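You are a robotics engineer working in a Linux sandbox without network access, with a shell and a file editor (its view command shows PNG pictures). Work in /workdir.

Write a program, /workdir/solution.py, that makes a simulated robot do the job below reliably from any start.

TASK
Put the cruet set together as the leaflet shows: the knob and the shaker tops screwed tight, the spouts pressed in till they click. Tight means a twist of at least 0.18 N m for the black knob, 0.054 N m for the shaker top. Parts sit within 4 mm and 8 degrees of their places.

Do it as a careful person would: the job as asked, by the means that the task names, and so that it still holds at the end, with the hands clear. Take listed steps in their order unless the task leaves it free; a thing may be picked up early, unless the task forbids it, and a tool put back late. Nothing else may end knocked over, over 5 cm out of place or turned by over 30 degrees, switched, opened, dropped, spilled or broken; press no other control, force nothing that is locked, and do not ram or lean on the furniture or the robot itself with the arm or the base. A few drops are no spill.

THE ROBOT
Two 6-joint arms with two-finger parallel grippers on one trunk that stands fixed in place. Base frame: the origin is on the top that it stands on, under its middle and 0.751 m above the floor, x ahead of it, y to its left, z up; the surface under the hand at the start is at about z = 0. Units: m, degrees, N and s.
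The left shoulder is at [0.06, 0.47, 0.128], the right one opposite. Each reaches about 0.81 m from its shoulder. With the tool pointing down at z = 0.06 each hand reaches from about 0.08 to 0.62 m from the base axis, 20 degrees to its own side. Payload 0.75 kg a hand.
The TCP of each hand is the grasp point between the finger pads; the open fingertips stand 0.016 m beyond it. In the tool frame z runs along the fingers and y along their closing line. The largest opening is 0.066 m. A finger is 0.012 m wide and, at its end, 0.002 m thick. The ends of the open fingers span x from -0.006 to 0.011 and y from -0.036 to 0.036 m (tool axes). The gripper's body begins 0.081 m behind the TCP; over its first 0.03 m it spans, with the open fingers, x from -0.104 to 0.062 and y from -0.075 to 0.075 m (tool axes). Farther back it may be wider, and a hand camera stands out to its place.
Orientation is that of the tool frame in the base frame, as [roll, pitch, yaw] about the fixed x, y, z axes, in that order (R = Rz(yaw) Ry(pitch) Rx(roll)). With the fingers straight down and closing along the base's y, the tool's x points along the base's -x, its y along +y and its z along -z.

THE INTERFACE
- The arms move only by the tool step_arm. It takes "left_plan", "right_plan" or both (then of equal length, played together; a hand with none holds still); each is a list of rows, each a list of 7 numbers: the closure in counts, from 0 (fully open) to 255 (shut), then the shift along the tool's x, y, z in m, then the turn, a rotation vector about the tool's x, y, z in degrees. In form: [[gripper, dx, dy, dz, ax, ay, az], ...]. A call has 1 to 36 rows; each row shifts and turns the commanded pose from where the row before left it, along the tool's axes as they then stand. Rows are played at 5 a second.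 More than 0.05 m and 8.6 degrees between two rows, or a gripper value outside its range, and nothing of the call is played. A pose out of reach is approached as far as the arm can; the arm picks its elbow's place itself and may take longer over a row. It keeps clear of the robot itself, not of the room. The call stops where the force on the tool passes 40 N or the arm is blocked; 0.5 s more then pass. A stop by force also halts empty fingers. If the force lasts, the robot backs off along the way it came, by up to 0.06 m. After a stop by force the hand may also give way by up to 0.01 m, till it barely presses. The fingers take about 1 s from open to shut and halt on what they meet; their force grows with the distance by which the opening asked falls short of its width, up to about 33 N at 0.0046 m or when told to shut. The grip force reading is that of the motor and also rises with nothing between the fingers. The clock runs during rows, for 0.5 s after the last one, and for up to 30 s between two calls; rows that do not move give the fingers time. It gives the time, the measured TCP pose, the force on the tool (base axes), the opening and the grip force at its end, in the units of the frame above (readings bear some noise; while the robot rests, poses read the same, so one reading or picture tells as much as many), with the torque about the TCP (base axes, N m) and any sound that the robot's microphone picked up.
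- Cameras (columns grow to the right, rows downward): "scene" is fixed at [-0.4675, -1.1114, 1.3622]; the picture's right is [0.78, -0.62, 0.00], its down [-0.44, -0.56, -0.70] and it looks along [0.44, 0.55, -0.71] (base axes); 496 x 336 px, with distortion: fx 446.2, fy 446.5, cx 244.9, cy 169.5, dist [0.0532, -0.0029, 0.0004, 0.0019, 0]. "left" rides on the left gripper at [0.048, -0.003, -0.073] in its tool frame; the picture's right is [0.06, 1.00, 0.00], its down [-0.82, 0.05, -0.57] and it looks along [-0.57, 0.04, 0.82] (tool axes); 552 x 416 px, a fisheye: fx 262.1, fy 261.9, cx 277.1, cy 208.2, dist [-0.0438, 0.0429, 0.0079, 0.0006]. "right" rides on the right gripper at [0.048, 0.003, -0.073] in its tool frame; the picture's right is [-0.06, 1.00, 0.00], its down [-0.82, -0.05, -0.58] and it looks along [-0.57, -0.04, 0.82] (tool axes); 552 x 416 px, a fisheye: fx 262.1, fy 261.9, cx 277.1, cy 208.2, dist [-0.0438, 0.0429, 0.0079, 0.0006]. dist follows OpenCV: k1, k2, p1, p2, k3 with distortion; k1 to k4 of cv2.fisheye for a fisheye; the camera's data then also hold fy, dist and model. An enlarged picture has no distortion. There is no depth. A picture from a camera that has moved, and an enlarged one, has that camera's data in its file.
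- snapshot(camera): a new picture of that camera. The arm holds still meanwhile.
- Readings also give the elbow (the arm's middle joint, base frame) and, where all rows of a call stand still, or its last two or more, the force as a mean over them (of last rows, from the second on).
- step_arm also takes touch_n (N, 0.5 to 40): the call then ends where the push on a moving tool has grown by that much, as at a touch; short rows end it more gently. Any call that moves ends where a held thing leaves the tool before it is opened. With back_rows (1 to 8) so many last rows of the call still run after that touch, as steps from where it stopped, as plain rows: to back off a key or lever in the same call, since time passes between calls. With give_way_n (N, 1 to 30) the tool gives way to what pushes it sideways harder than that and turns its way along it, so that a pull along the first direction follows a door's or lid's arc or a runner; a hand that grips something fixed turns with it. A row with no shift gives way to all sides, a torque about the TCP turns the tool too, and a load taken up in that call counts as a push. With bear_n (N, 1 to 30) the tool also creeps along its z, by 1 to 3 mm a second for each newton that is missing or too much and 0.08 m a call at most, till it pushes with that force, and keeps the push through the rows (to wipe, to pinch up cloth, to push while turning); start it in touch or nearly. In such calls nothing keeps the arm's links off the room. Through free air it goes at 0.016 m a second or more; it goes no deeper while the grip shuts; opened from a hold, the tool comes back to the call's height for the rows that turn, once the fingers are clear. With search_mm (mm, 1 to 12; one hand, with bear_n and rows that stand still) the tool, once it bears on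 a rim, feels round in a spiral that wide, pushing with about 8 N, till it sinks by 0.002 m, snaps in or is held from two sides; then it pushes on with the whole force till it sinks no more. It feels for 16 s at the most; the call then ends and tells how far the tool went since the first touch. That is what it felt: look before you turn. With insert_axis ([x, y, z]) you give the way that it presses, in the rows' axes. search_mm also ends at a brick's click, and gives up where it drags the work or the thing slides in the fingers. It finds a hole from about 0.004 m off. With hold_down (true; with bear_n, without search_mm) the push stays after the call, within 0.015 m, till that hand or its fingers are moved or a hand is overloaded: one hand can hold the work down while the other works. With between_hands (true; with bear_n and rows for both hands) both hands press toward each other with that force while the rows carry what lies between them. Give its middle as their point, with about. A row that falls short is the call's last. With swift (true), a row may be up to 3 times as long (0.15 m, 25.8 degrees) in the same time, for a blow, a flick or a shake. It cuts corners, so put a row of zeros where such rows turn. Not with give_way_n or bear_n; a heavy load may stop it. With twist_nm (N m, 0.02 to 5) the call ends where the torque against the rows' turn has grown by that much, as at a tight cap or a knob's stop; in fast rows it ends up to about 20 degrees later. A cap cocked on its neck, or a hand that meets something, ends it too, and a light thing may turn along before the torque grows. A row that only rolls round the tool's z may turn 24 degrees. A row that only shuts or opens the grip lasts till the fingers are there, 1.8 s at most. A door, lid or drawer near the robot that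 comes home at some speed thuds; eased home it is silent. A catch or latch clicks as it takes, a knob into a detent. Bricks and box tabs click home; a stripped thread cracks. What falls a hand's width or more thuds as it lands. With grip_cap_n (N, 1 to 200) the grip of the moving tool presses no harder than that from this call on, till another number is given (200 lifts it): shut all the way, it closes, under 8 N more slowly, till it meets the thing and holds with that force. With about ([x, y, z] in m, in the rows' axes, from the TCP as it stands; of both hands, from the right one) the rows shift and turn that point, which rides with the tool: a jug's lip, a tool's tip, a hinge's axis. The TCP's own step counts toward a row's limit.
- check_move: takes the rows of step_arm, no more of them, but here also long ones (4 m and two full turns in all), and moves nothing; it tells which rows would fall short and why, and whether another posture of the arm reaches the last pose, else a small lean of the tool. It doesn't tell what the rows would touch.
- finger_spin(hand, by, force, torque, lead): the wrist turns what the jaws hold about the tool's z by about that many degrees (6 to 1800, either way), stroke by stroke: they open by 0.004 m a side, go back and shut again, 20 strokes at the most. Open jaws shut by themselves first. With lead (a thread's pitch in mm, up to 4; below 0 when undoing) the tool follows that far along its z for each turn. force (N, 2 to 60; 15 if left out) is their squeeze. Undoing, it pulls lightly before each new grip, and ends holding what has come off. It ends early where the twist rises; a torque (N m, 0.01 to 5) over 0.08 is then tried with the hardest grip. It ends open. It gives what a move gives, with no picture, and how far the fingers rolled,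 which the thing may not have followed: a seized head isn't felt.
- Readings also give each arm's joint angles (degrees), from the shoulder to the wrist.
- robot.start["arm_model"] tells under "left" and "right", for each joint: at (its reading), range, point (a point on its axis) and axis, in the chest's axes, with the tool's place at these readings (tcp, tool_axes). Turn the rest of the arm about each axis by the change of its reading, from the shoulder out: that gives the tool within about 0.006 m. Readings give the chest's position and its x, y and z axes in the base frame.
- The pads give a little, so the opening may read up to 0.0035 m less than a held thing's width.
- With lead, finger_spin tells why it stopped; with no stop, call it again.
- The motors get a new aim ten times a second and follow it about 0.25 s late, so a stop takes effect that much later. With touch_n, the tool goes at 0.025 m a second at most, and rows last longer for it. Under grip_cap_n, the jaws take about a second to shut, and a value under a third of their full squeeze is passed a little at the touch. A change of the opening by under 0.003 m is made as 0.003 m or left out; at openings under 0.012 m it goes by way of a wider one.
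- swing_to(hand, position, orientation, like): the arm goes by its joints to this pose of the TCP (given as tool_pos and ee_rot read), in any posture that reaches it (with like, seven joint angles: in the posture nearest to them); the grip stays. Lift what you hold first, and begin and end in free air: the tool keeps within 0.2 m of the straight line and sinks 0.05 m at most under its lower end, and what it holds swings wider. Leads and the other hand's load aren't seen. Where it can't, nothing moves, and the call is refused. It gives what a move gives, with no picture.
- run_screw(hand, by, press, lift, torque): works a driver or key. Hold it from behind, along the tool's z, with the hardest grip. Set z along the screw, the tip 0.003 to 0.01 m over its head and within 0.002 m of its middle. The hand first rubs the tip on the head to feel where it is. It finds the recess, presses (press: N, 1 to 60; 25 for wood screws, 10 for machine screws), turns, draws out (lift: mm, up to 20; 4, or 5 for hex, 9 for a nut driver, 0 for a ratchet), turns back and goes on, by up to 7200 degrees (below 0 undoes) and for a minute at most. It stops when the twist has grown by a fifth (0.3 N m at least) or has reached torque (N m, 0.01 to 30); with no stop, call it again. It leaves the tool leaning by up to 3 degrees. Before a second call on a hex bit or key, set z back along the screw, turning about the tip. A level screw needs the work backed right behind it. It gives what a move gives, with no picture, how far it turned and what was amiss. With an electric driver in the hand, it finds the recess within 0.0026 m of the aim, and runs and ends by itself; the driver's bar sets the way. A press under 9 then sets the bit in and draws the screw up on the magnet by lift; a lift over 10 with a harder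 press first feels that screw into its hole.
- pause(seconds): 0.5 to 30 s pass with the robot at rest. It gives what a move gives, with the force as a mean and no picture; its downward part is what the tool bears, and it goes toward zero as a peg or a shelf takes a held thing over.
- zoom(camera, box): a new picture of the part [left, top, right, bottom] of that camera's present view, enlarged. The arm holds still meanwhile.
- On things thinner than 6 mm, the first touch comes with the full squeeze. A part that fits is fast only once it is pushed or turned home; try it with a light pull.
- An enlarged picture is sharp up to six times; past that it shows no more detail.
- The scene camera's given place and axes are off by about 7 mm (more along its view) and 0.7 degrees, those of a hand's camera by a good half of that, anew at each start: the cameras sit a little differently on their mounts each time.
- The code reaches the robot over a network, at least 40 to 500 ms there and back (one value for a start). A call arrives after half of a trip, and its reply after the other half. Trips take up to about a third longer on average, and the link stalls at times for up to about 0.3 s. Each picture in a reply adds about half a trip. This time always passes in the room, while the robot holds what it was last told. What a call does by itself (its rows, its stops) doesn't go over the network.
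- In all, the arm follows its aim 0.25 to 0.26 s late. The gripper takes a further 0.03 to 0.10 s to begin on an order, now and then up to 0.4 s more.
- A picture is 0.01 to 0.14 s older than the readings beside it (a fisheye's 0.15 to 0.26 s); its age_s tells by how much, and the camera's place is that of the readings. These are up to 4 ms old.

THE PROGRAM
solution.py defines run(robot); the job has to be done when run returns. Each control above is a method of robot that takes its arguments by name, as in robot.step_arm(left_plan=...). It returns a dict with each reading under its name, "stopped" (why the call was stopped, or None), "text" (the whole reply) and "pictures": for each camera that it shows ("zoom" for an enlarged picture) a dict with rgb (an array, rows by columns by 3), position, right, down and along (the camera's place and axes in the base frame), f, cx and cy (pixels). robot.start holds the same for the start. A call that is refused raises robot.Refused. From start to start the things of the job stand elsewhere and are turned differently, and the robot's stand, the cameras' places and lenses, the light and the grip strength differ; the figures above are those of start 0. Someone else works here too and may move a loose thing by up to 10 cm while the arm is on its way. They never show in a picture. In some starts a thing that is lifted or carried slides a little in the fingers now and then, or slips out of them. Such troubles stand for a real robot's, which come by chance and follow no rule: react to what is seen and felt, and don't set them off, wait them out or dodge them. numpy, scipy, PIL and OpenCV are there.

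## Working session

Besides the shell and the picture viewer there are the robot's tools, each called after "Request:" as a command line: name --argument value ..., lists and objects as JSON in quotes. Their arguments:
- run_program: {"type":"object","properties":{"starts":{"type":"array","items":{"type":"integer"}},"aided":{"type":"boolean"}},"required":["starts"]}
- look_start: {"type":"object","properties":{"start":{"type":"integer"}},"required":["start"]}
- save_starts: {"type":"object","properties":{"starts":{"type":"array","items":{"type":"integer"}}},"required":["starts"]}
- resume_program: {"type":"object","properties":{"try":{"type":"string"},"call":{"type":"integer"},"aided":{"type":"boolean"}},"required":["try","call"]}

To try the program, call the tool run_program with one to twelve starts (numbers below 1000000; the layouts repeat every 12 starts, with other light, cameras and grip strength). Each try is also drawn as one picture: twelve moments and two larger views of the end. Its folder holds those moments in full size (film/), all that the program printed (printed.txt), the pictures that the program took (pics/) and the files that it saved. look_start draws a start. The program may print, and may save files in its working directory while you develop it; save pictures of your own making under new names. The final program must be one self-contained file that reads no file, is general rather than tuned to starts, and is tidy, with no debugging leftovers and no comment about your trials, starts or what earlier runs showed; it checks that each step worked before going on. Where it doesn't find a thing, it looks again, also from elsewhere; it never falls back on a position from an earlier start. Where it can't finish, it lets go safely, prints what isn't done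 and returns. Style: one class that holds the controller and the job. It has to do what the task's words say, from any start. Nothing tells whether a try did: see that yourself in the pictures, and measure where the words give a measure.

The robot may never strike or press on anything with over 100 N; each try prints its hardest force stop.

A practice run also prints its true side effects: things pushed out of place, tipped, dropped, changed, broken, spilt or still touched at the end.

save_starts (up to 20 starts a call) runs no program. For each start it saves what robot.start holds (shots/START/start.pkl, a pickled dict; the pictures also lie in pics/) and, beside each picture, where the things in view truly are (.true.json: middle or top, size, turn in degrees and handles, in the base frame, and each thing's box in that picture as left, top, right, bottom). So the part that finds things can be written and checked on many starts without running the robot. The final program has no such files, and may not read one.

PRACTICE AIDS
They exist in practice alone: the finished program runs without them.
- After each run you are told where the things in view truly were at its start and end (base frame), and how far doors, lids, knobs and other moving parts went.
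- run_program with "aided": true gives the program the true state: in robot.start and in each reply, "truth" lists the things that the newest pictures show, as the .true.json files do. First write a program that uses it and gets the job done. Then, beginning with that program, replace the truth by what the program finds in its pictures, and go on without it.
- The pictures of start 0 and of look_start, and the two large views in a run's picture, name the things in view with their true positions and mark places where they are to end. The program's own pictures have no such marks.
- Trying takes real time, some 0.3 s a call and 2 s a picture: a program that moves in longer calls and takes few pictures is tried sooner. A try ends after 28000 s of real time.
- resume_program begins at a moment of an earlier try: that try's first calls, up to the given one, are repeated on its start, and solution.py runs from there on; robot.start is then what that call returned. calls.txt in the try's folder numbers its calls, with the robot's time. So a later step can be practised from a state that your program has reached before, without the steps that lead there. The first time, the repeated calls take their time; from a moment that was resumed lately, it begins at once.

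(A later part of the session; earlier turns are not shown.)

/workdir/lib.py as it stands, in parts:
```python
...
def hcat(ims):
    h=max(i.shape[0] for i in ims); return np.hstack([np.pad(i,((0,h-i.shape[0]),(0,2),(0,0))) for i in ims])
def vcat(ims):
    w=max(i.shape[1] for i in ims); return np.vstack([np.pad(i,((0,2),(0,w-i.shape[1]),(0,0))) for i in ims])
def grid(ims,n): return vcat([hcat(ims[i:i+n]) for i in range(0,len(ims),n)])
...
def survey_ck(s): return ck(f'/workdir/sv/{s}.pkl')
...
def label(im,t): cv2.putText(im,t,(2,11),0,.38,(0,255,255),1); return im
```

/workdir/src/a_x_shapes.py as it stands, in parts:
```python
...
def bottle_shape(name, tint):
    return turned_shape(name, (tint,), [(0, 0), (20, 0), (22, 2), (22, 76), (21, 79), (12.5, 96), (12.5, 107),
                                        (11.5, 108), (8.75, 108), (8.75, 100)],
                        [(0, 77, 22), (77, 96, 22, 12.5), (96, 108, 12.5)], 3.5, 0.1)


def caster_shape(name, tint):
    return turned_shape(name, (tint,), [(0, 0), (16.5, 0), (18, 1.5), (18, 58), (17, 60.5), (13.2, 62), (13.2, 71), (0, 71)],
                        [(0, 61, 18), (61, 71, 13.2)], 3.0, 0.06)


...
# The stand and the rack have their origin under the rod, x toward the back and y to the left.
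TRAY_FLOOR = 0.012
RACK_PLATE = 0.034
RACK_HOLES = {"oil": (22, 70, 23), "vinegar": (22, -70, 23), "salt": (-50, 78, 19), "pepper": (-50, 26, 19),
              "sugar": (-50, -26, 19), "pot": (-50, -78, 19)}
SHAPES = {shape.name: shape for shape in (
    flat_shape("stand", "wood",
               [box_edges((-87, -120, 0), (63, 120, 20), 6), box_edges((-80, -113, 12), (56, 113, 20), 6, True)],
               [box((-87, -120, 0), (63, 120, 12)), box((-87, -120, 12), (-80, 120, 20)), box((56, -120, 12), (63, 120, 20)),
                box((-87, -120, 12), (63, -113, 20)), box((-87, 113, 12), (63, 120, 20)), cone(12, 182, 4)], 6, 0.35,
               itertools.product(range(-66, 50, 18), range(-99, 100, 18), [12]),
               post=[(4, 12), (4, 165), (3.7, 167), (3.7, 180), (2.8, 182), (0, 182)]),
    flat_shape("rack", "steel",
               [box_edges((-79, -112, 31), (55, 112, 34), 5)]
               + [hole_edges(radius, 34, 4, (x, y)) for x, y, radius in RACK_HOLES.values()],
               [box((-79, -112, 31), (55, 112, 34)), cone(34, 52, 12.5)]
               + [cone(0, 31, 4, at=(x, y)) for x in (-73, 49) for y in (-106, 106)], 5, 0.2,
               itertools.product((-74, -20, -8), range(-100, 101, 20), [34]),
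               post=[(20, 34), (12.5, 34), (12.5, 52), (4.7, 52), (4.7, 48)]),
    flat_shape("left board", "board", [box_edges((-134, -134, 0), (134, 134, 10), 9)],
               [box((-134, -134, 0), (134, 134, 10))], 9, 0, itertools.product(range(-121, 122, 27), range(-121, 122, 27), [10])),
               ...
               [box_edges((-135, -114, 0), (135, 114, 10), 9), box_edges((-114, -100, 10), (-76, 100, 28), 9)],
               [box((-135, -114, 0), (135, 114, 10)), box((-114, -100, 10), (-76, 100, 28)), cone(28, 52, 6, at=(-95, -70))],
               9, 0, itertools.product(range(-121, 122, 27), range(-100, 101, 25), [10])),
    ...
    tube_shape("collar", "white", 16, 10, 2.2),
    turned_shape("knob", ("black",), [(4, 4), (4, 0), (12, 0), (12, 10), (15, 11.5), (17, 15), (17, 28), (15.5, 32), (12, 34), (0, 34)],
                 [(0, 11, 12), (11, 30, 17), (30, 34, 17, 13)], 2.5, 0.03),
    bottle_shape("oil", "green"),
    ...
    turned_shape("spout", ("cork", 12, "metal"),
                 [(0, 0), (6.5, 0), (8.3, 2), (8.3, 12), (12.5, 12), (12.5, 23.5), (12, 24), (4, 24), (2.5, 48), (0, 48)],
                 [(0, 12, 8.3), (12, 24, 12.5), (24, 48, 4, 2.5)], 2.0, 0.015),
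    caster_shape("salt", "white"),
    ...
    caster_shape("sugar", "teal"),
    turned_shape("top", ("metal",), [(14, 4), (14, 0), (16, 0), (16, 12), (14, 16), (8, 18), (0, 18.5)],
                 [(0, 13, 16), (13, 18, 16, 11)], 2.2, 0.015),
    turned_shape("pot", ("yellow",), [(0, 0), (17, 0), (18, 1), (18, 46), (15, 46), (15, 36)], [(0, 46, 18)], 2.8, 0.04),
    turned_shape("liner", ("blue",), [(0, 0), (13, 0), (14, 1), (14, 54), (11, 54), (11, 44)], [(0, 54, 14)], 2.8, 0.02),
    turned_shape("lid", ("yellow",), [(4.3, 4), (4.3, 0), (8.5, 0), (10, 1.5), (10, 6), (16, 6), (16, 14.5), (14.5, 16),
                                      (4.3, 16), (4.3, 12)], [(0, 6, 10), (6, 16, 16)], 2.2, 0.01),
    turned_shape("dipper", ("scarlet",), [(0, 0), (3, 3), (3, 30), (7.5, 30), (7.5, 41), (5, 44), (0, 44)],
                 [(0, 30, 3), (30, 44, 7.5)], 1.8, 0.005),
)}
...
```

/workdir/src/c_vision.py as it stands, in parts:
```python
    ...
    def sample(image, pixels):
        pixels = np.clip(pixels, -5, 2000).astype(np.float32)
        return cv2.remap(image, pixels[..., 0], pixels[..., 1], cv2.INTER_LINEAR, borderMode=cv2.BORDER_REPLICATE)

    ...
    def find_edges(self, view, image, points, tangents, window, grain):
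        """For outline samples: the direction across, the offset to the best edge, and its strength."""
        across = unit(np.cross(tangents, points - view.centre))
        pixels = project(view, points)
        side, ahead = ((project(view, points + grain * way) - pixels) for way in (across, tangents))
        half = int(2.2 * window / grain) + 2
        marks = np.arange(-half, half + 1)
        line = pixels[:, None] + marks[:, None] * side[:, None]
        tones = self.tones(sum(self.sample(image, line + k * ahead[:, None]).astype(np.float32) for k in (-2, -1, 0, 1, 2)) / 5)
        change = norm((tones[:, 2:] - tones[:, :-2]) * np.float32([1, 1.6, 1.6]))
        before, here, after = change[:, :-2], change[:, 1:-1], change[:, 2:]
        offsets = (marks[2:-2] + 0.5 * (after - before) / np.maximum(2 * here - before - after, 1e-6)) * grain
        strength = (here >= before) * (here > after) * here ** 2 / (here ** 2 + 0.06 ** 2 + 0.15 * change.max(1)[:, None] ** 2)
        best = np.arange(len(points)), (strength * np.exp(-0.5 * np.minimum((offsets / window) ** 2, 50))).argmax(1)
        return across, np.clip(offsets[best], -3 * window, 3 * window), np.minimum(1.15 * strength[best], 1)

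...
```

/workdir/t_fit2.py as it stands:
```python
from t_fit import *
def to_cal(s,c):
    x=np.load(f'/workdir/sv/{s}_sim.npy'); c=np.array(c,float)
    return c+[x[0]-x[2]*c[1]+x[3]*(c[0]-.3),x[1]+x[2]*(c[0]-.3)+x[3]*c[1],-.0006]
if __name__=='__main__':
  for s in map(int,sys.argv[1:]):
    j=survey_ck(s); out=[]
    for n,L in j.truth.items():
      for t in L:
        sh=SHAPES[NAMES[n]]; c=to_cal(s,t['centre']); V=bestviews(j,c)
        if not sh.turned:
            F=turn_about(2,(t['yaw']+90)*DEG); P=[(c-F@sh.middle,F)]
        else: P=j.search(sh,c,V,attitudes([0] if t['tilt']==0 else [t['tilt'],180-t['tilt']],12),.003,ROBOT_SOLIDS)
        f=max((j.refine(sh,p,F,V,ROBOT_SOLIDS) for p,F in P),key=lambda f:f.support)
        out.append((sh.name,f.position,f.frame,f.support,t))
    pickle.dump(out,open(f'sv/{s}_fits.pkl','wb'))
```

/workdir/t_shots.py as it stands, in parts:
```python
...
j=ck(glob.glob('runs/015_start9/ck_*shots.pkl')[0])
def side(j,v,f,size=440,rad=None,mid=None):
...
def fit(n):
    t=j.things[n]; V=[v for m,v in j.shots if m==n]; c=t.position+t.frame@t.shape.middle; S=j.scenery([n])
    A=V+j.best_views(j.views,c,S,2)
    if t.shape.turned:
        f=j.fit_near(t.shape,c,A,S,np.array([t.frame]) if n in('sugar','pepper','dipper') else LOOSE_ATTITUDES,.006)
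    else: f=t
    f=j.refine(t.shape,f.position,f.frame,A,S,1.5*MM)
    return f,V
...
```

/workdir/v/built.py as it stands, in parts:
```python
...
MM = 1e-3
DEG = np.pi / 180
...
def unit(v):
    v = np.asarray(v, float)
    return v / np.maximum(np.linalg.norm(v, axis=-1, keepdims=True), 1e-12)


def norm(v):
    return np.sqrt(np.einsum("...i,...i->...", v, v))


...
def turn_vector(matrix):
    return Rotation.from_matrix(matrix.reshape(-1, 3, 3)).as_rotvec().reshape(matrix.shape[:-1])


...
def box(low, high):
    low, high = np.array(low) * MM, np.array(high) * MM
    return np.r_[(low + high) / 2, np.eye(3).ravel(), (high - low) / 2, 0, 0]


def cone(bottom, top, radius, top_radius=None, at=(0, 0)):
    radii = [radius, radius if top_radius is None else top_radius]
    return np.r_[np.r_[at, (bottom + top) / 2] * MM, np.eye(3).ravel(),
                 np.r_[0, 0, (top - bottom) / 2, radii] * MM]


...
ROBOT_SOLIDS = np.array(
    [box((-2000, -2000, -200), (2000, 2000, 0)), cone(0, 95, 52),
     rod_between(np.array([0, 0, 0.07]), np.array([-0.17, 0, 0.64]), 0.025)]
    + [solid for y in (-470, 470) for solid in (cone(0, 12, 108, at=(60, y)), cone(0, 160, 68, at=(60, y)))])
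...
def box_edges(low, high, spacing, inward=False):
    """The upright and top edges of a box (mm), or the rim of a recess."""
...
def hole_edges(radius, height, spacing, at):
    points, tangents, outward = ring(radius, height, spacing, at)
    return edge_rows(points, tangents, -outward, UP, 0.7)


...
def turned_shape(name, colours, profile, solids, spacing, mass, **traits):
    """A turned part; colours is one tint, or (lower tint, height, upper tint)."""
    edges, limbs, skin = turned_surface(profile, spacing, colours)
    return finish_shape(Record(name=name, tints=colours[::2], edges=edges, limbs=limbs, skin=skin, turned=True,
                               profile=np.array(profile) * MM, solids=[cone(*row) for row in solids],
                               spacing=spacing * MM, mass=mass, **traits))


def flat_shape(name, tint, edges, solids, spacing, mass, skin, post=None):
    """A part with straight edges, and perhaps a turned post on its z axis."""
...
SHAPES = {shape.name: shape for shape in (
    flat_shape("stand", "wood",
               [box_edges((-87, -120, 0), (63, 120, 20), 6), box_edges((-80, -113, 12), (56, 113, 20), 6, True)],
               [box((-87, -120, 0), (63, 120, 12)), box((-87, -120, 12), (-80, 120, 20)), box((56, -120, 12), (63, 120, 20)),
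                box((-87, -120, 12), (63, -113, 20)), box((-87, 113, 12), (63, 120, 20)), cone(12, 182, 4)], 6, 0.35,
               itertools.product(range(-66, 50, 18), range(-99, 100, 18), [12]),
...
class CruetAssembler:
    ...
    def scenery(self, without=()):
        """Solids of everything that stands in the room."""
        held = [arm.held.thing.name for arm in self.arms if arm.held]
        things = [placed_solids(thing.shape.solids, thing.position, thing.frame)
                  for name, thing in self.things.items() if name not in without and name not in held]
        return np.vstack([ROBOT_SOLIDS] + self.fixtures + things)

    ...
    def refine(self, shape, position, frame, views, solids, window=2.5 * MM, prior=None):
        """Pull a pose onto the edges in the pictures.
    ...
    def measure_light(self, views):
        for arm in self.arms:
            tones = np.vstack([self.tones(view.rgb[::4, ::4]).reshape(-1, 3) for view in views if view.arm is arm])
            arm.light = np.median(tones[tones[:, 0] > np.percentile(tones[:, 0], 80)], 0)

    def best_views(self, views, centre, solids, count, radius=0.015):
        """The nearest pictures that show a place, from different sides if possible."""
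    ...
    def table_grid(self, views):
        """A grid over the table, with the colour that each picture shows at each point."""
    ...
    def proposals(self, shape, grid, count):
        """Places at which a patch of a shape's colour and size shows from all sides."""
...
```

View /workdir/v/m.png

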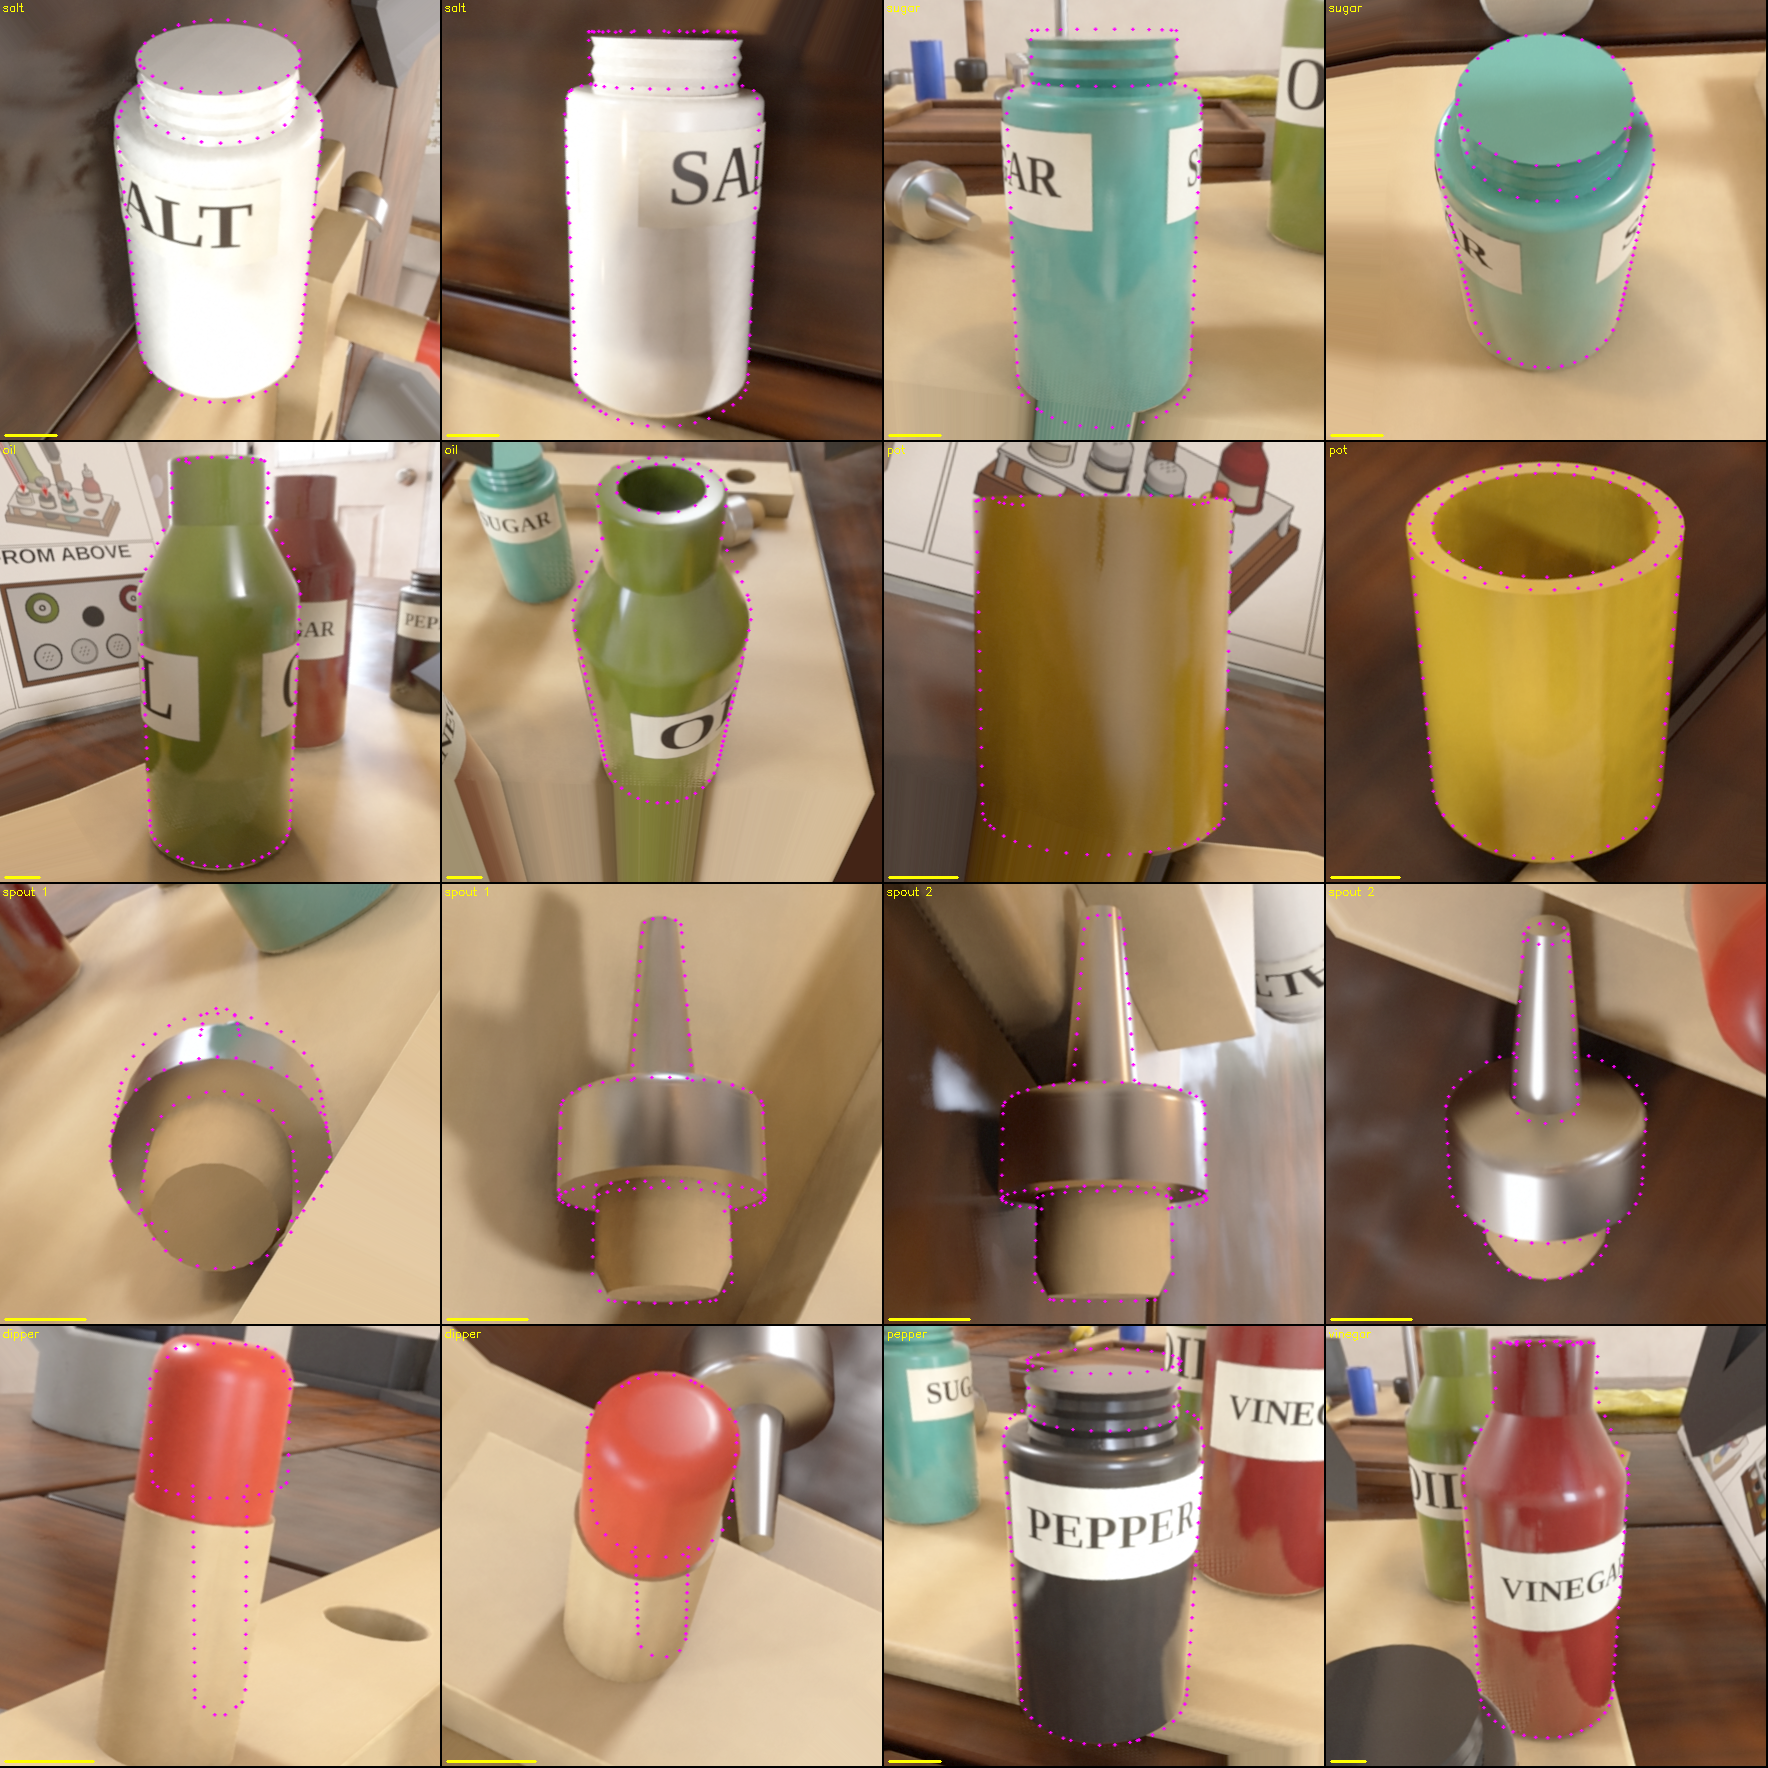

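```bash
cd /workdir && cat > t_opt.py <<'EOF'
from t_shots import *
from scipy.optimize import minimize
def mk(name,prof,solids,sp): return turned_shape(name,SHAPES[name].tints[:1],prof,solids,sp,0)
def caster(p): 
    h,hs,rn,c=p; return mk('salt',[(0,0),(18-c,0),(18,c),(18,hs-2.5),(17.3,hs-.8),(15.5,hs),(rn,hs),(rn,h),(0,h)],[(0,hs,18),(hs,h,rn)],1.5)
def top(p):
    r,hs,h,c=p; return mk('top',[(14,4),(14,0),(r,0),(r,hs),(r-.35*c,hs+.7*c),(r-c,hs+c),(r*.5,h-.2*(h-hs-c)),(0,h)],[(0,hs+c/2,r),(hs,h,r-1,8)],1.5)
def knob(p):
    a,b,r,c=p; return mk('knob',[(4,4),(4,0),(r,0),(r,a),(17,b),(17,34-c),(17-.3*c,34-.3*c),(17-c,34),(0,34)],[(0,a,r),(b,31,17)],1.5)
def lid(p):
    r,a,c,b=p; return mk('lid',[(b,4),(b,0),(r-1,0),(r,1.8),(r,a),(16,a),(16,16-c),(16-.3*c,16-.3*c),(16-c,16),(b,16),(b,12)],[(0,a,r),(a,16,16)],1.2)
def bottle(p):
    a,b,r,m=p; return mk('oil',[(0,0),(20,0),(22,2),(22,a-2),(21.3,a+1.5),(r,b),(r,107),(r-1,108),(m,108),(m,100)],[(0,a,22),(a,b,22,r),(b,108,r)],2)
def spout(p):
    a,b,r,n,t=p; return mk('spout',[(0,0),(r-1.5,0),(r,3),(r,a),(12.5,a),(12.5,b-.5),(12,b),(n,b),(t,48),(0,48)],[(0,a,r),(a,b,12.5),(b,48,n,t)],1.2)
def dipper(p):
    a,c,r=p; return mk('dipper',[(r,0),(r,a),(7.5,a),(7.5,44-c),(7.5-.3*c,44-.3*c),(7.5-c,44),(0,44)],[(0,a,r),(a,44,7.5)],1.)
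def pot(p):
    b,h=p; return mk('pot',[(0,0),(17,0),(18,1),(18,h),(b,h),(b,36)],[(0,h,18)],1.5)
def liner(p):
    b,h=p; return mk('liner',[(0,0),(13,0),(14,1),(14,h),(b,h),(b,44)],[(0,h,14)],1.5)
J={'caster':(caster,[68,60,13.6,1.5],['salt','sugar','pepper']),'top':(top,[17.5,13,19,2.5],['top 1','top 2']),'knob':(knob,[10,15,12,5],['knob']),'lid':(lid,[10,7,1.8,4.3],['lid']),
   'bottle':(bottle,[77,95,12.2,8.75],['oil','vinegar']),'spout':(spout,[12,24,8.3,4,2.5],['spout 1','spout 2']),'dipper':(dipper,[25,3.5,7.7],['dipper']),'pot':(pot,[14.8,46],['pot']),'liner':(liner,[11,54],['liner'])}
for key in sys.argv[1:]:
    fn,p0,names=J[key]; items=[]
    for n in names:
        f,V=fit(n); pos,F=f.position,f.frame
        if key in('top','dipper') or n in ('sugar','pepper'):
            c=pos+F@f.shape.middle; F=np.eye(3); pos=np.r_[c[:2],{'top 1':0,'dipper':.028}.get(n,.01)]
            stiff=np.diag(np.r_[[5*MM]*2,.5*MM,[.3*DEG]*3]**-2)
            for w in (2.5,1.2): g=j.refine(fn(p0),pos,F,V+j.best_views(j.views,c,j.scenery([n]),3),ROBOT_SOLIDS,w*MM,stiff); pos,F=g.position,g.frame
        for v in V:
            s=unit(pos-v.centre); pr=np.zeros((6,6)); pr[:3,:3]=np.eye(3)/(3*MM)**2+np.outer(s,s)/((.1 if key=='top' else 1)*MM)**2; pr[3:,3:]=np.eye(3)/((.5 if key in('top','dipper') else 3)*DEG)**2
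            g=j.refine(fn(p0),pos,F,[v],j.scenery([n]),2*MM,pr); g=j.refine(fn(p0),g.position,g.frame,[v],j.scenery([n]),1*MM,pr); items.append([n,v,g,pr,pos])
    def cost(p,keep=False):
        sh=fn(p); T=0
        for it in items:
            n,v,g,pr,_=it; g=j.refine(sh,g.position,g.frame,[v],ROBOT_SOLIDS,.5*MM,pr); T-=g.support
            if keep: it[2]=g
        return T/len(items)
    p=np.array(p0,float)
    for rep in range(2):
        r=minimize(cost,p,method='Nelder-Mead',options=dict(maxfev=90,initial_simplex=np.vstack([p,p+np.eye(len(p))*.6]))); p=r.x; cost(p,True)
    print(key,p,'sup %.2f'%-r.fun,[ (it[2].position-it[4])/MM for it in items])
    cv2.imwrite(f'v/o_{key}.png',hcat([side(j,it[1],it[2],360) for it in items[:3 if key in('top','caster') else 2]]))
EOF
(timeout 570 python3 t_opt.py caster top knob lid > v/a.txt 2>&1 &  timeout 570 python3 t_opt.py bottle spout dipper pot liner > v/b.txt 2>&1; wait; cat v/a.txt v/b.txt); python3 - <<'EOF'
import sys; sys.path.insert(0,'/workdir')
from lib import *
r=lambda k:cv2.imread(f'/workdir/v/o_{k}.png')
cv2.imwrite('/workdir/v/m.png',vcat([hcat([r('top'),r('dipper')]),hcat([r('caster'),r('lid')])]))
EOF
```

```text
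caster [67.68 60.49 13.45  2.09] sup 0.79 [array([ 1.99, -3.13,  0.84]), array([-0.19, -2.2 ,  1.93]), array([-0.68, -1.19, -0.31]), array([0.42, 0.99, 1.06]), array([-0.64, -0.46,  0.01])]
top [17.02 12.56 18.36  3.12] sup 0.89 [array([-0.51, -0.24, -0.08]), array([-0.06, -0.96, -0.  ]), array([ 0.99, -0.03,  0.1 ])]
knob [10.35 14.26 11.92  5.14] sup 0.86 [array([ 1.96,  1.53, -0.69]), array([ 1.66, -0.87, -1.29])]
lid [10.12  7.15  1.89  4.23] sup 0.90 [array([2.56, 0.98, 1.76]), array([ 0.15, -0.44,  0.91])]
bottle [74.86 93.19 12.16  8.26] sup 0.77 [array([-1.58,  1.47,  0.22]), array([ 1.54, -0.65,  0.31]), array([-0.3 , -0.41,  1.19])]
spout [11.96 22.97  8.08  4.53  2.7 ] sup 0.86 [array([0.13, 0.51, 0.36]), array([0.9 , 0.02, 2.  ]), array([-0.35,  1.85,  0.56]), array([0.49, 0.34, 0.73])]
dipper [25.77  3.19  8.04] sup 0.85 [array([ 0.12, -0.79, -0.7 ]), array([1.7 , 0.51, 0.16])]
pot [14.49 46.36] sup 0.92 [array([-0.03,  0.71,  0.2 ]), array([-0.61, -0.96,  1.34])]
liner [10.94 53.86] sup 0.91 [array([0.13, 0.13, 0.05]), array([-1.48,  0.17, -0.31])]
```

View /workdir/v/m.png

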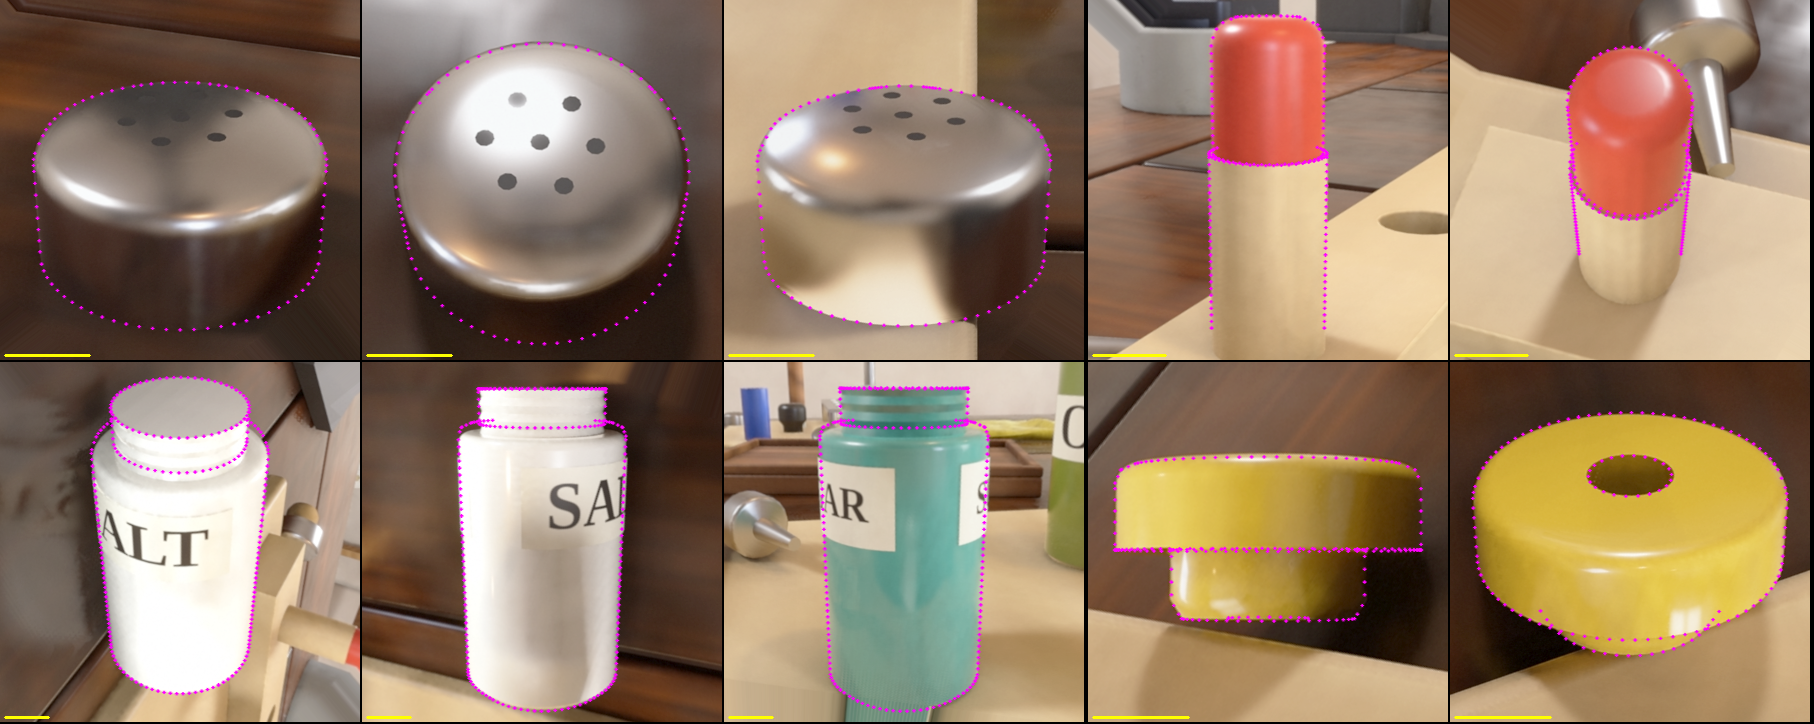

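```bash
cd /workdir && python3 - <<'EOF'
p='src/a_x_shapes.py'; s=open(p).read()
def rep(a,b):
    global s
    assert a in s,a
    s=s.replace(a,b)
rep('''[(0, 0), (20, 0), (22, 2), (22, 76), (21, 79), (12.5, 96), (12.5, 107),
                                        (11.5, 108), (8.75, 108), (8.75, 100)],
                        [(0, 77, 22), (77, 96, 22, 12.5), (96, 108, 12.5)]''','''[(0, 0), (20, 0), (22, 2), (22, 73), (21.3, 76.5), (12.2, 93.2), (12.2, 107),
                                        (11.2, 108), (8.4, 108), (8.4, 100)],
                        [(0, 75, 22), (75, 93, 22, 12.2), (93, 108, 12.2)]''')
rep('''[(0, 0), (16.5, 0), (18, 1.5), (18, 58), (17, 60.5), (13.2, 62), (13.2, 71), (0, 71)],
                        [(0, 61, 18), (61, 71, 13.2)]''','''[(0, 0), (16, 0), (18, 2), (18, 56), (17.3, 57.6), (15.5, 58.3), (13.4, 58.3),
                                        (13.4, 68), (0, 68)], [(0, 58, 18), (58, 68, 13.4)]''')
rep('''[(4, 4), (4, 0), (12, 0), (12, 10), (15, 11.5), (17, 15), (17, 28), (15.5, 32), (12, 34), (0, 34)],
                 [(0, 11, 12), (11, 30, 17), (30, 34, 17, 13)]''','''[(4, 4), (4, 0), (12, 0), (12, 10.3), (17, 14.3), (17, 29), (15.5, 32.5), (12, 34), (0, 34)],
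                 [(0, 12, 12), (12, 30, 17), (30, 34, 17, 13)]''')
rep('''[(0, 0), (6.5, 0), (8.3, 2), (8.3, 12), (12.5, 12), (12.5, 23.5), (12, 24), (4, 24), (2.5, 48), (0, 48)],
                 [(0, 12, 8.3), (12, 24, 12.5), (24, 48, 4, 2.5)]''','''[(0, 0), (6.6, 0), (8.1, 3), (8.1, 12), (12.5, 12), (12.5, 22.5), (12, 23), (4.5, 23), (2.7, 48), (0, 48)],
                 [(0, 12, 8.1), (12, 23, 12.5), (23, 48, 4.5, 2.7)]''')
rep('''[(14, 4), (14, 0), (16, 0), (16, 12), (14, 16), (8, 18), (0, 18.5)],
                 [(0, 13, 16), (13, 18, 16, 11)]''','''[(14, 4), (14, 0), (17, 0), (17, 12.6), (15.9, 14.8), (13.9, 15.7), (8.5, 17.8), (0, 18.4)],
                 [(0, 14, 17), (14, 18, 16, 8)]''')
rep('(15, 46), (15, 36)','(14.5, 46), (14.5, 36)')
rep('''[(4.3, 4), (4.3, 0), (8.5, 0), (10, 1.5), (10, 6), (16, 6), (16, 14.5), (14.5, 16),
                                      (4.3, 16), (4.3, 12)], [(0, 6, 10), (6, 16, 16)]''','''[(4.2, 4), (4.2, 0), (9.1, 0), (10.1, 1.8), (10.1, 7), (16, 7), (16, 14.2), (15.4, 15.4),
                                      (14.1, 16), (4.2, 16), (4.2, 12)], [(0, 7, 10.1), (7, 16, 16)]''')
rep('''[(0, 0), (3, 3), (3, 30), (7.5, 30), (7.5, 41), (5, 44), (0, 44)],
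                 [(0, 30, 3), (30, 44, 7.5)]''','''[(0, 0), (2, 0), (3.5, 3), (3.5, 26), (7.5, 26), (7.5, 40.8), (6.5, 43), (4.3, 44), (0, 44)],
                 [(0, 26, 3.5), (26, 44, 7.5)]''')
rep('cone(28, 52, 6, at=(-95, -70))','cone(28, 54, 8, at=(-95, -70))')
open(p,'w').write(s)
EOF
cat > t_s2.py <<'EOF'
from t_shots import *
ims=[]
for n in ('stand','rack'):
    f,V=fit(n); print(f.position/MM,turn_vector(f.frame)/DEG)
    for k in (0,6):
        g=j.refine(f.shape,f.position,f.frame,[V[k]],j.scenery([n]),1.5*MM,np.diag(np.repeat([2*MM,.5*DEG],3)**-2))
        for v,m in list(zip(V[k+1:k+6],((-80, -110, 18), (-80, 110, 18), (55, 110, 18), (55, -110, 18), (0, 0, 170 if n == 'stand' else 45)))):
            ims.append(side(j,v,g,350,.028,np.array(m)*MM))
cv2.imwrite('v/m.png',grid(ims,5))
EOF
timeout 200 python3 t_s2.py
```

```text
[334.35  -4.85   1.32] [  -0.07   -0.11 -103.54]
[391.33 291.     8.39] [-0.1  -0.13 -0.24]
```

View /workdir/v/m.png

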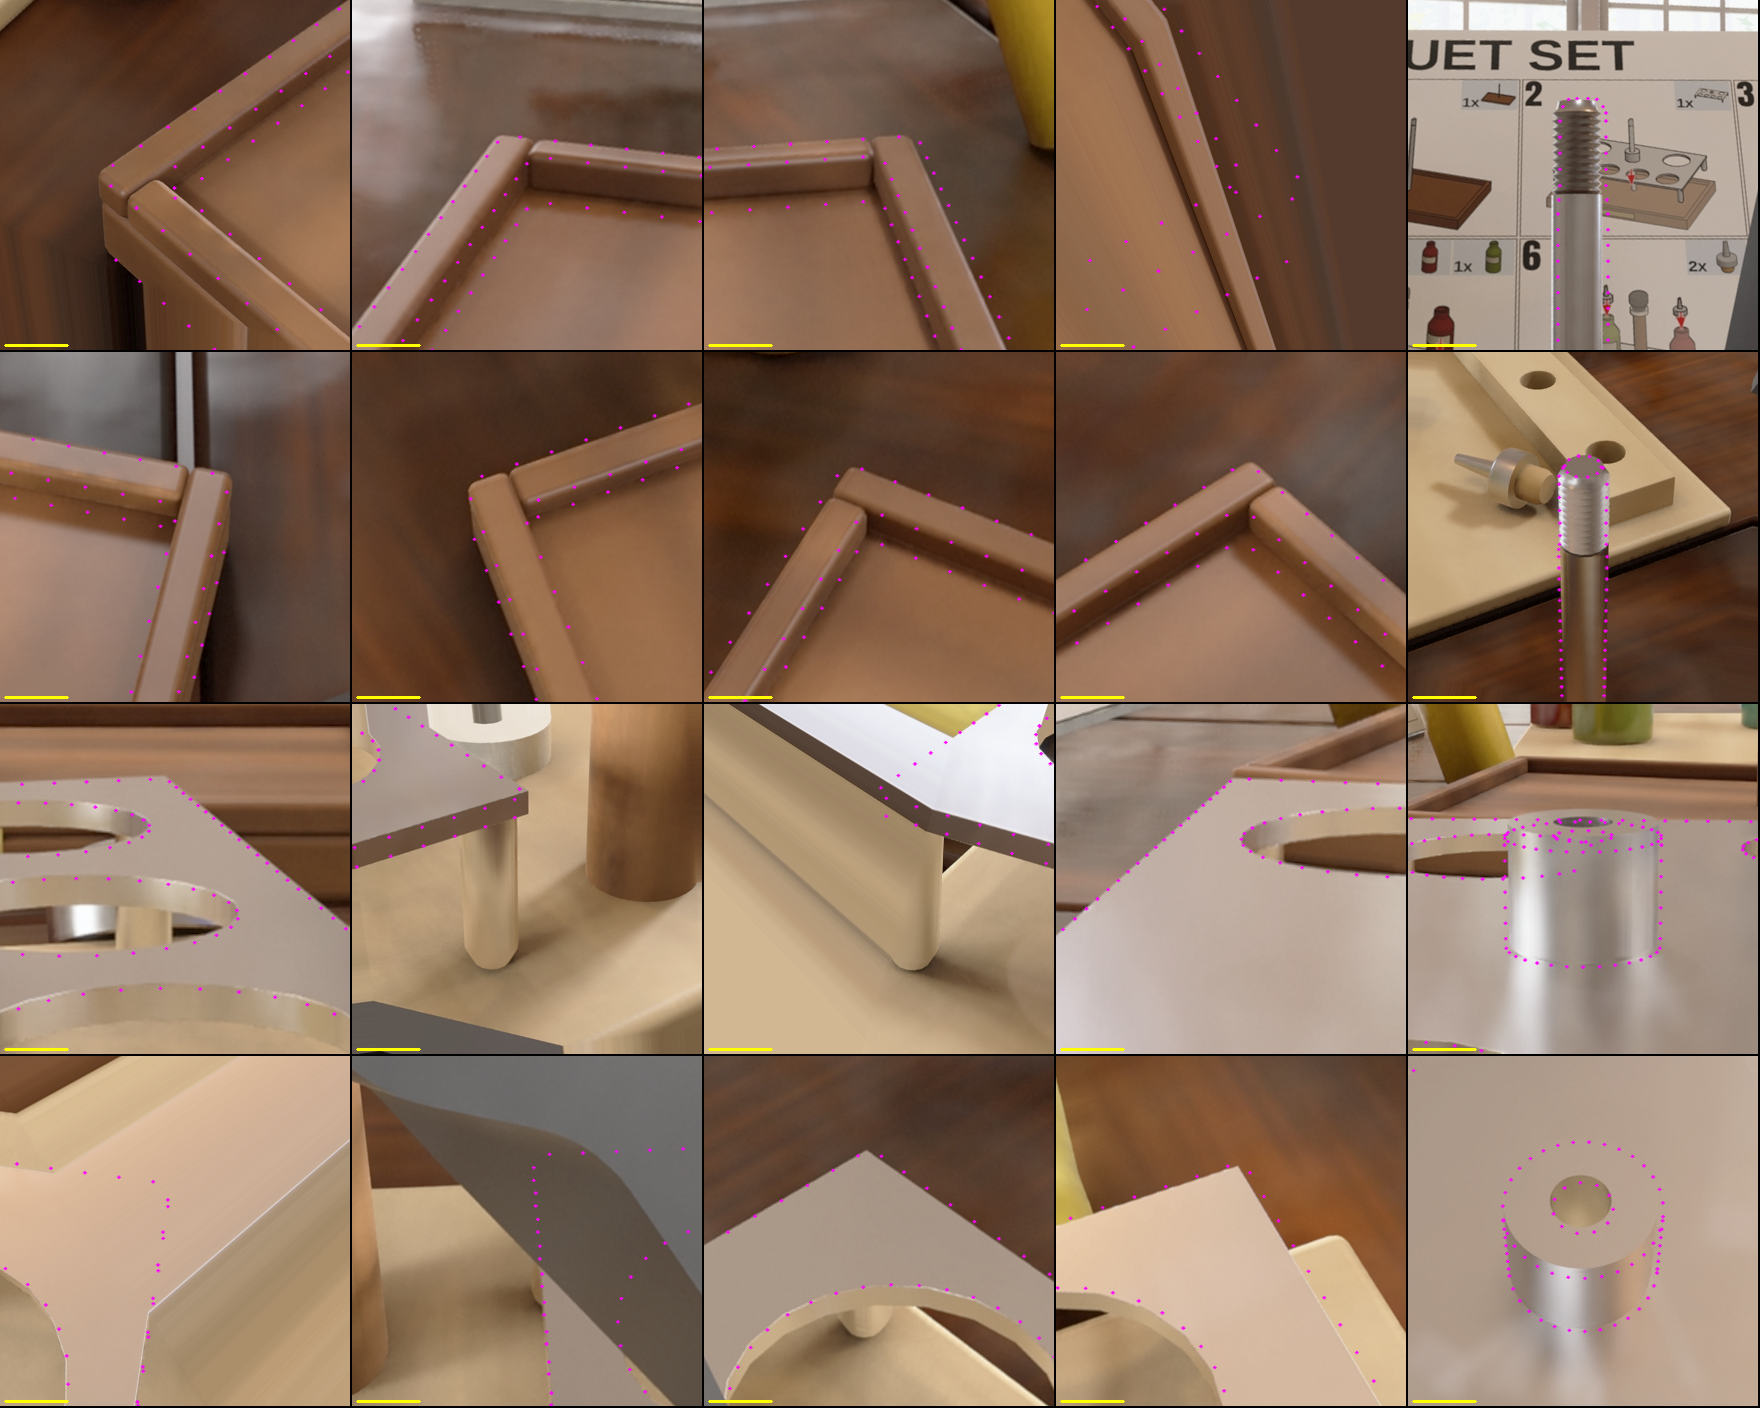

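```bash
cd /workdir && cat > t_opt2.py <<'EOF'
from t_shots import *
from scipy.optimize import minimize
def stand(p):
    fl,rim,x0,x1,y,w=p
    return flat_shape("stand","wood",[box_edges((x0,-y,0),(x1,y,rim),3),box_edges((x0+w,-y+w,fl),(x1-w,y-w,rim),3,True)],
      [box((x0,-y,0),(x1,y,fl)),box((x0,-y,fl),(x0+w,y,rim)),box((x1-w,-y,fl),(x1,y,rim)),box((x0,-y,fl),(x1,-y+w,rim)),box((x0,y-w,fl),(x1,y,rim)),cone(12,182,4)],6,0,[(0,0,0)],post=[(4,fl),(4,167),(3.7,168),(3.7,180),(2.8,182),(0,182)])
def rack(p):
    t,x0,x1,y,a,b,ra,rb,bore,r=p
    H=[(a,70,ra),(a,-70,ra)]+[(b,k,rb) for k in(78,26,-26,-78)]
    return flat_shape("rack","steel",[box_edges((x0,-y,t-3),(x1,y,t),3)]+[hole_edges(q,t,3,(x,k)) for x,k,q in H],[box((x0,-y,t-3),(x1,y,t)),cone(t,52,r)],5,0,[(0,0,0)],post=[(20,t),(r,t),(r,52),(bore,52),(bore,48)])
key=sys.argv[1]; fn,p={'stand':(stand,[13,20,-87,63,120,6]),'rack':(rack,[32,-79,55,112,22,-50,23,19,4.7,12.5])}[key]; p=np.array(p,float)
f,V=fit(key); pr=np.diag(np.r_[[1*MM]*3,[.3*DEG]*3]**-2); G=[V[:6],V[6:]]
g=[j.refine(fn(p),f.position,f.frame,v,ROBOT_SOLIDS,1.5*MM,pr) for v in G]
def cost(p,keep=False):
    sh=fn(p); h=[j.refine(sh,a.position,a.frame,v,ROBOT_SOLIDS,.6*MM,pr) for a,v in zip(g,G)]
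    if keep: g[:]=h
    return -sum(a.support for a in h)/2
best=cost(p,True)
for st in (.8,.5,.3,.3):
    for k in range(len(p)):
        for sg in (1,-1):
            q=p.copy(); q[k]+=sg*st; c=cost(q)
            if c<best: p,best=q,c; break
    best=cost(p,True); print(key,p,best,[a.position/MM for a in g],flush=True)
EOF
(timeout 570 python3 t_opt2.py stand > v/a.txt 2>&1 &  timeout 570 python3 t_opt2.py rack > v/b.txt 2>&1; wait; cat v/a.txt v/b.txt)
```

```text
stand [ 13.   20.  -87.   63.  120.    6.8] -0.7135864859536973 [array([334.31,  -4.79,   1.25]), array([334.13,  -4.89,   1.35])]
stand [ 13.5  19.5 -87.   63.  120.    6.8] -0.7419612041339749 [array([334.2 ,  -4.76,   1.59]), array([334.09,  -5.02,   1.8 ])]
stand [ 13.8  19.5 -87.   63.  120.    6.8] -0.7494317205301734 [array([334.32,  -4.76,   1.57]), array([334.08,  -5.01,   1.78])]
stand [ 14.1  19.5 -87.   63.  120.    6.8] -0.7512515210522124 [array([334.28,  -4.75,   1.5 ]), array([334.08,  -5.02,   1.73])]
rack [ 32.  -79.   55.  112.   22.  -50.   23.   19.    4.7  11.7] -0.767291545345552 [array([391.35, 291.85,  10.49]), array([391.04, 291.2 ,  10.7 ])]
rack [ 32.  -79.   55.  112.   22.  -50.   22.5  19.    4.7  11.7] -0.7686000908501665 [array([391.36, 292.06,  10.52]), array([391.11, 291.1 ,  10.65])]
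rack [ 32.  -79.   55.  112.   22.  -49.7  22.8  18.7   4.7  12. ] -0.7766500098700574 [array([391.27, 292.15,  10.56]), array([391.03, 291.11,  10.74])]
rack [ 32.  -79.   55.  112.   22.  -50.   22.8  18.7   4.7  12. ] -0.7790610342683331 [array([391.33, 291.98,  10.51]), array([391.05, 291.12,  10.72])]
```

```bash
cd /workdir && python3 - <<'EOF'
p='src/a_x_shapes.py'; s=open(p).read()
def rep(a,b):
    global s
    assert a in s,a
    s=s.replace(a,b)
rep('''TRAY_FLOOR = 0.012
RACK_PLATE = 0.034
RACK_HOLES = {"oil": (22, 70, 23), "vinegar": (22, -70, 23), "salt": (-50, 78, 19), "pepper": (-50, 26, 19),
              "sugar": (-50, -26, 19), "pot": (-50, -78, 19)}''','''TRAY_FLOOR = 0.014
RACK_PLATE = 0.032
RACK_HOLES = {"oil": (22, 70, 22.8), "vinegar": (22, -70, 22.8), "salt": (-50, 78, 18.8), "pepper": (-50, 26, 18.8),
              "sugar": (-50, -26, 18.8), "pot": (-50, -78, 18.8)}''')
a=s.index('    flat_shape("stand"'); b=s.index('    flat_shape("left board"')
s=s[:a]+'''    flat_shape("stand", "wood",
               [box_edges((-87, -120, 0), (63, 120, 20), 6), box_edges((-80, -113, 14), (56, 113, 20), 6, True)],
               [box((-87, -120, 0), (63, 120, 14)), box((-87, -120, 14), (-80, 120, 20)), box((56, -120, 14), (63, 120, 20)),
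                box((-87, -120, 14), (63, -113, 20)), box((-87, 113, 14), (63, 120, 20)), cone(14, 182, 4)], 6, 0.35,
               itertools.product(range(-66, 50, 18), range(-99, 100, 18), [14]),
               post=[(4, 14), (4, 167), (3.8, 168), (3.8, 180.5), (2.7, 182), (0, 182)]),
    flat_shape("rack", "steel",
               [box_edges((-79, -112, 29), (55, 112, 32), 5)]
               + [hole_edges(radius, 32, 4, (x, y)) for x, y, radius in RACK_HOLES.values()],
               [box((-79, -112, 29), (55, 112, 32)), cone(32, 52, 12)]
               + [cone(0, 29, 4, at=(x, y)) for x in (-73, 49) for y in (-106, 106)], 5, 0.2,
               itertools.product((-74, -20, -8), range(-100, 101, 20), [32]),
               post=[(20, 32), (12, 32), (12, 52), (4.7, 52), (4.7, 48)]),
'''+s[b:]
open(p,'w').write(s)
p='src/c_vision.py'; s=open(p).read()
a=s.index('        tones = self.tones(sum('); b=s.index('        before, here, after')
s=s[:a]+'''        lines = [self.sample(image, line + k * ahead[:, None]).astype(np.float32) for k in (-2, -1, 0, 1, 2)]
        behind, tones, beyond = (self.tones(sum(part) / len(part)) * np.float32([1, 1.6, 1.6])
                                 for part in (lines[:2], lines, lines[3:]))
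        change, askew = norm(tones[:, 2:] - tones[:, :-2]), norm(beyond - behind)[:, 2:-2]
'''+s[b:]
rep('''here ** 2 / (here ** 2 + 0.06 ** 2 + 0.15 * change.max(1)[:, None] ** 2)''','''here ** 2 / (here ** 2 + 0.06 ** 2 + 2 * askew ** 2 + 0.1 * change.max(1)[:, None] ** 2)''')
open(p,'w').write(s)
EOF
cat > t_votes.py <<'EOF'
from t_fit2 import *
ims=[]
for s in (6,9,4):
    j=survey_ck(s); j.fixtures=[]; j.measure_light(j.views); g=j.table_grid(j.views)
    for n,l in (('rack',3),('pepper',2),('top',0),('salt',2),('stand',0)):
        j.proposals(SHAPES[n],g,1); v=g.votes[SHAPES[n].tints[-1]][::-1,::-1,l]
        ims.append(label(cv2.applyColorMap(cv2.resize((np.clip(v*1.3,0,1)*255).astype(np.uint8),None,fx=2.5,fy=2.5),cv2.COLORMAP_INFERNO),'%d %s'%(s,n)))
cv2.imwrite('v/m.png',grid([ims[i*5+k] for k in range(5) for i in range(3)],3))
EOF
timeout 200 python3 t_votes.py
```

```text
(no output)
```

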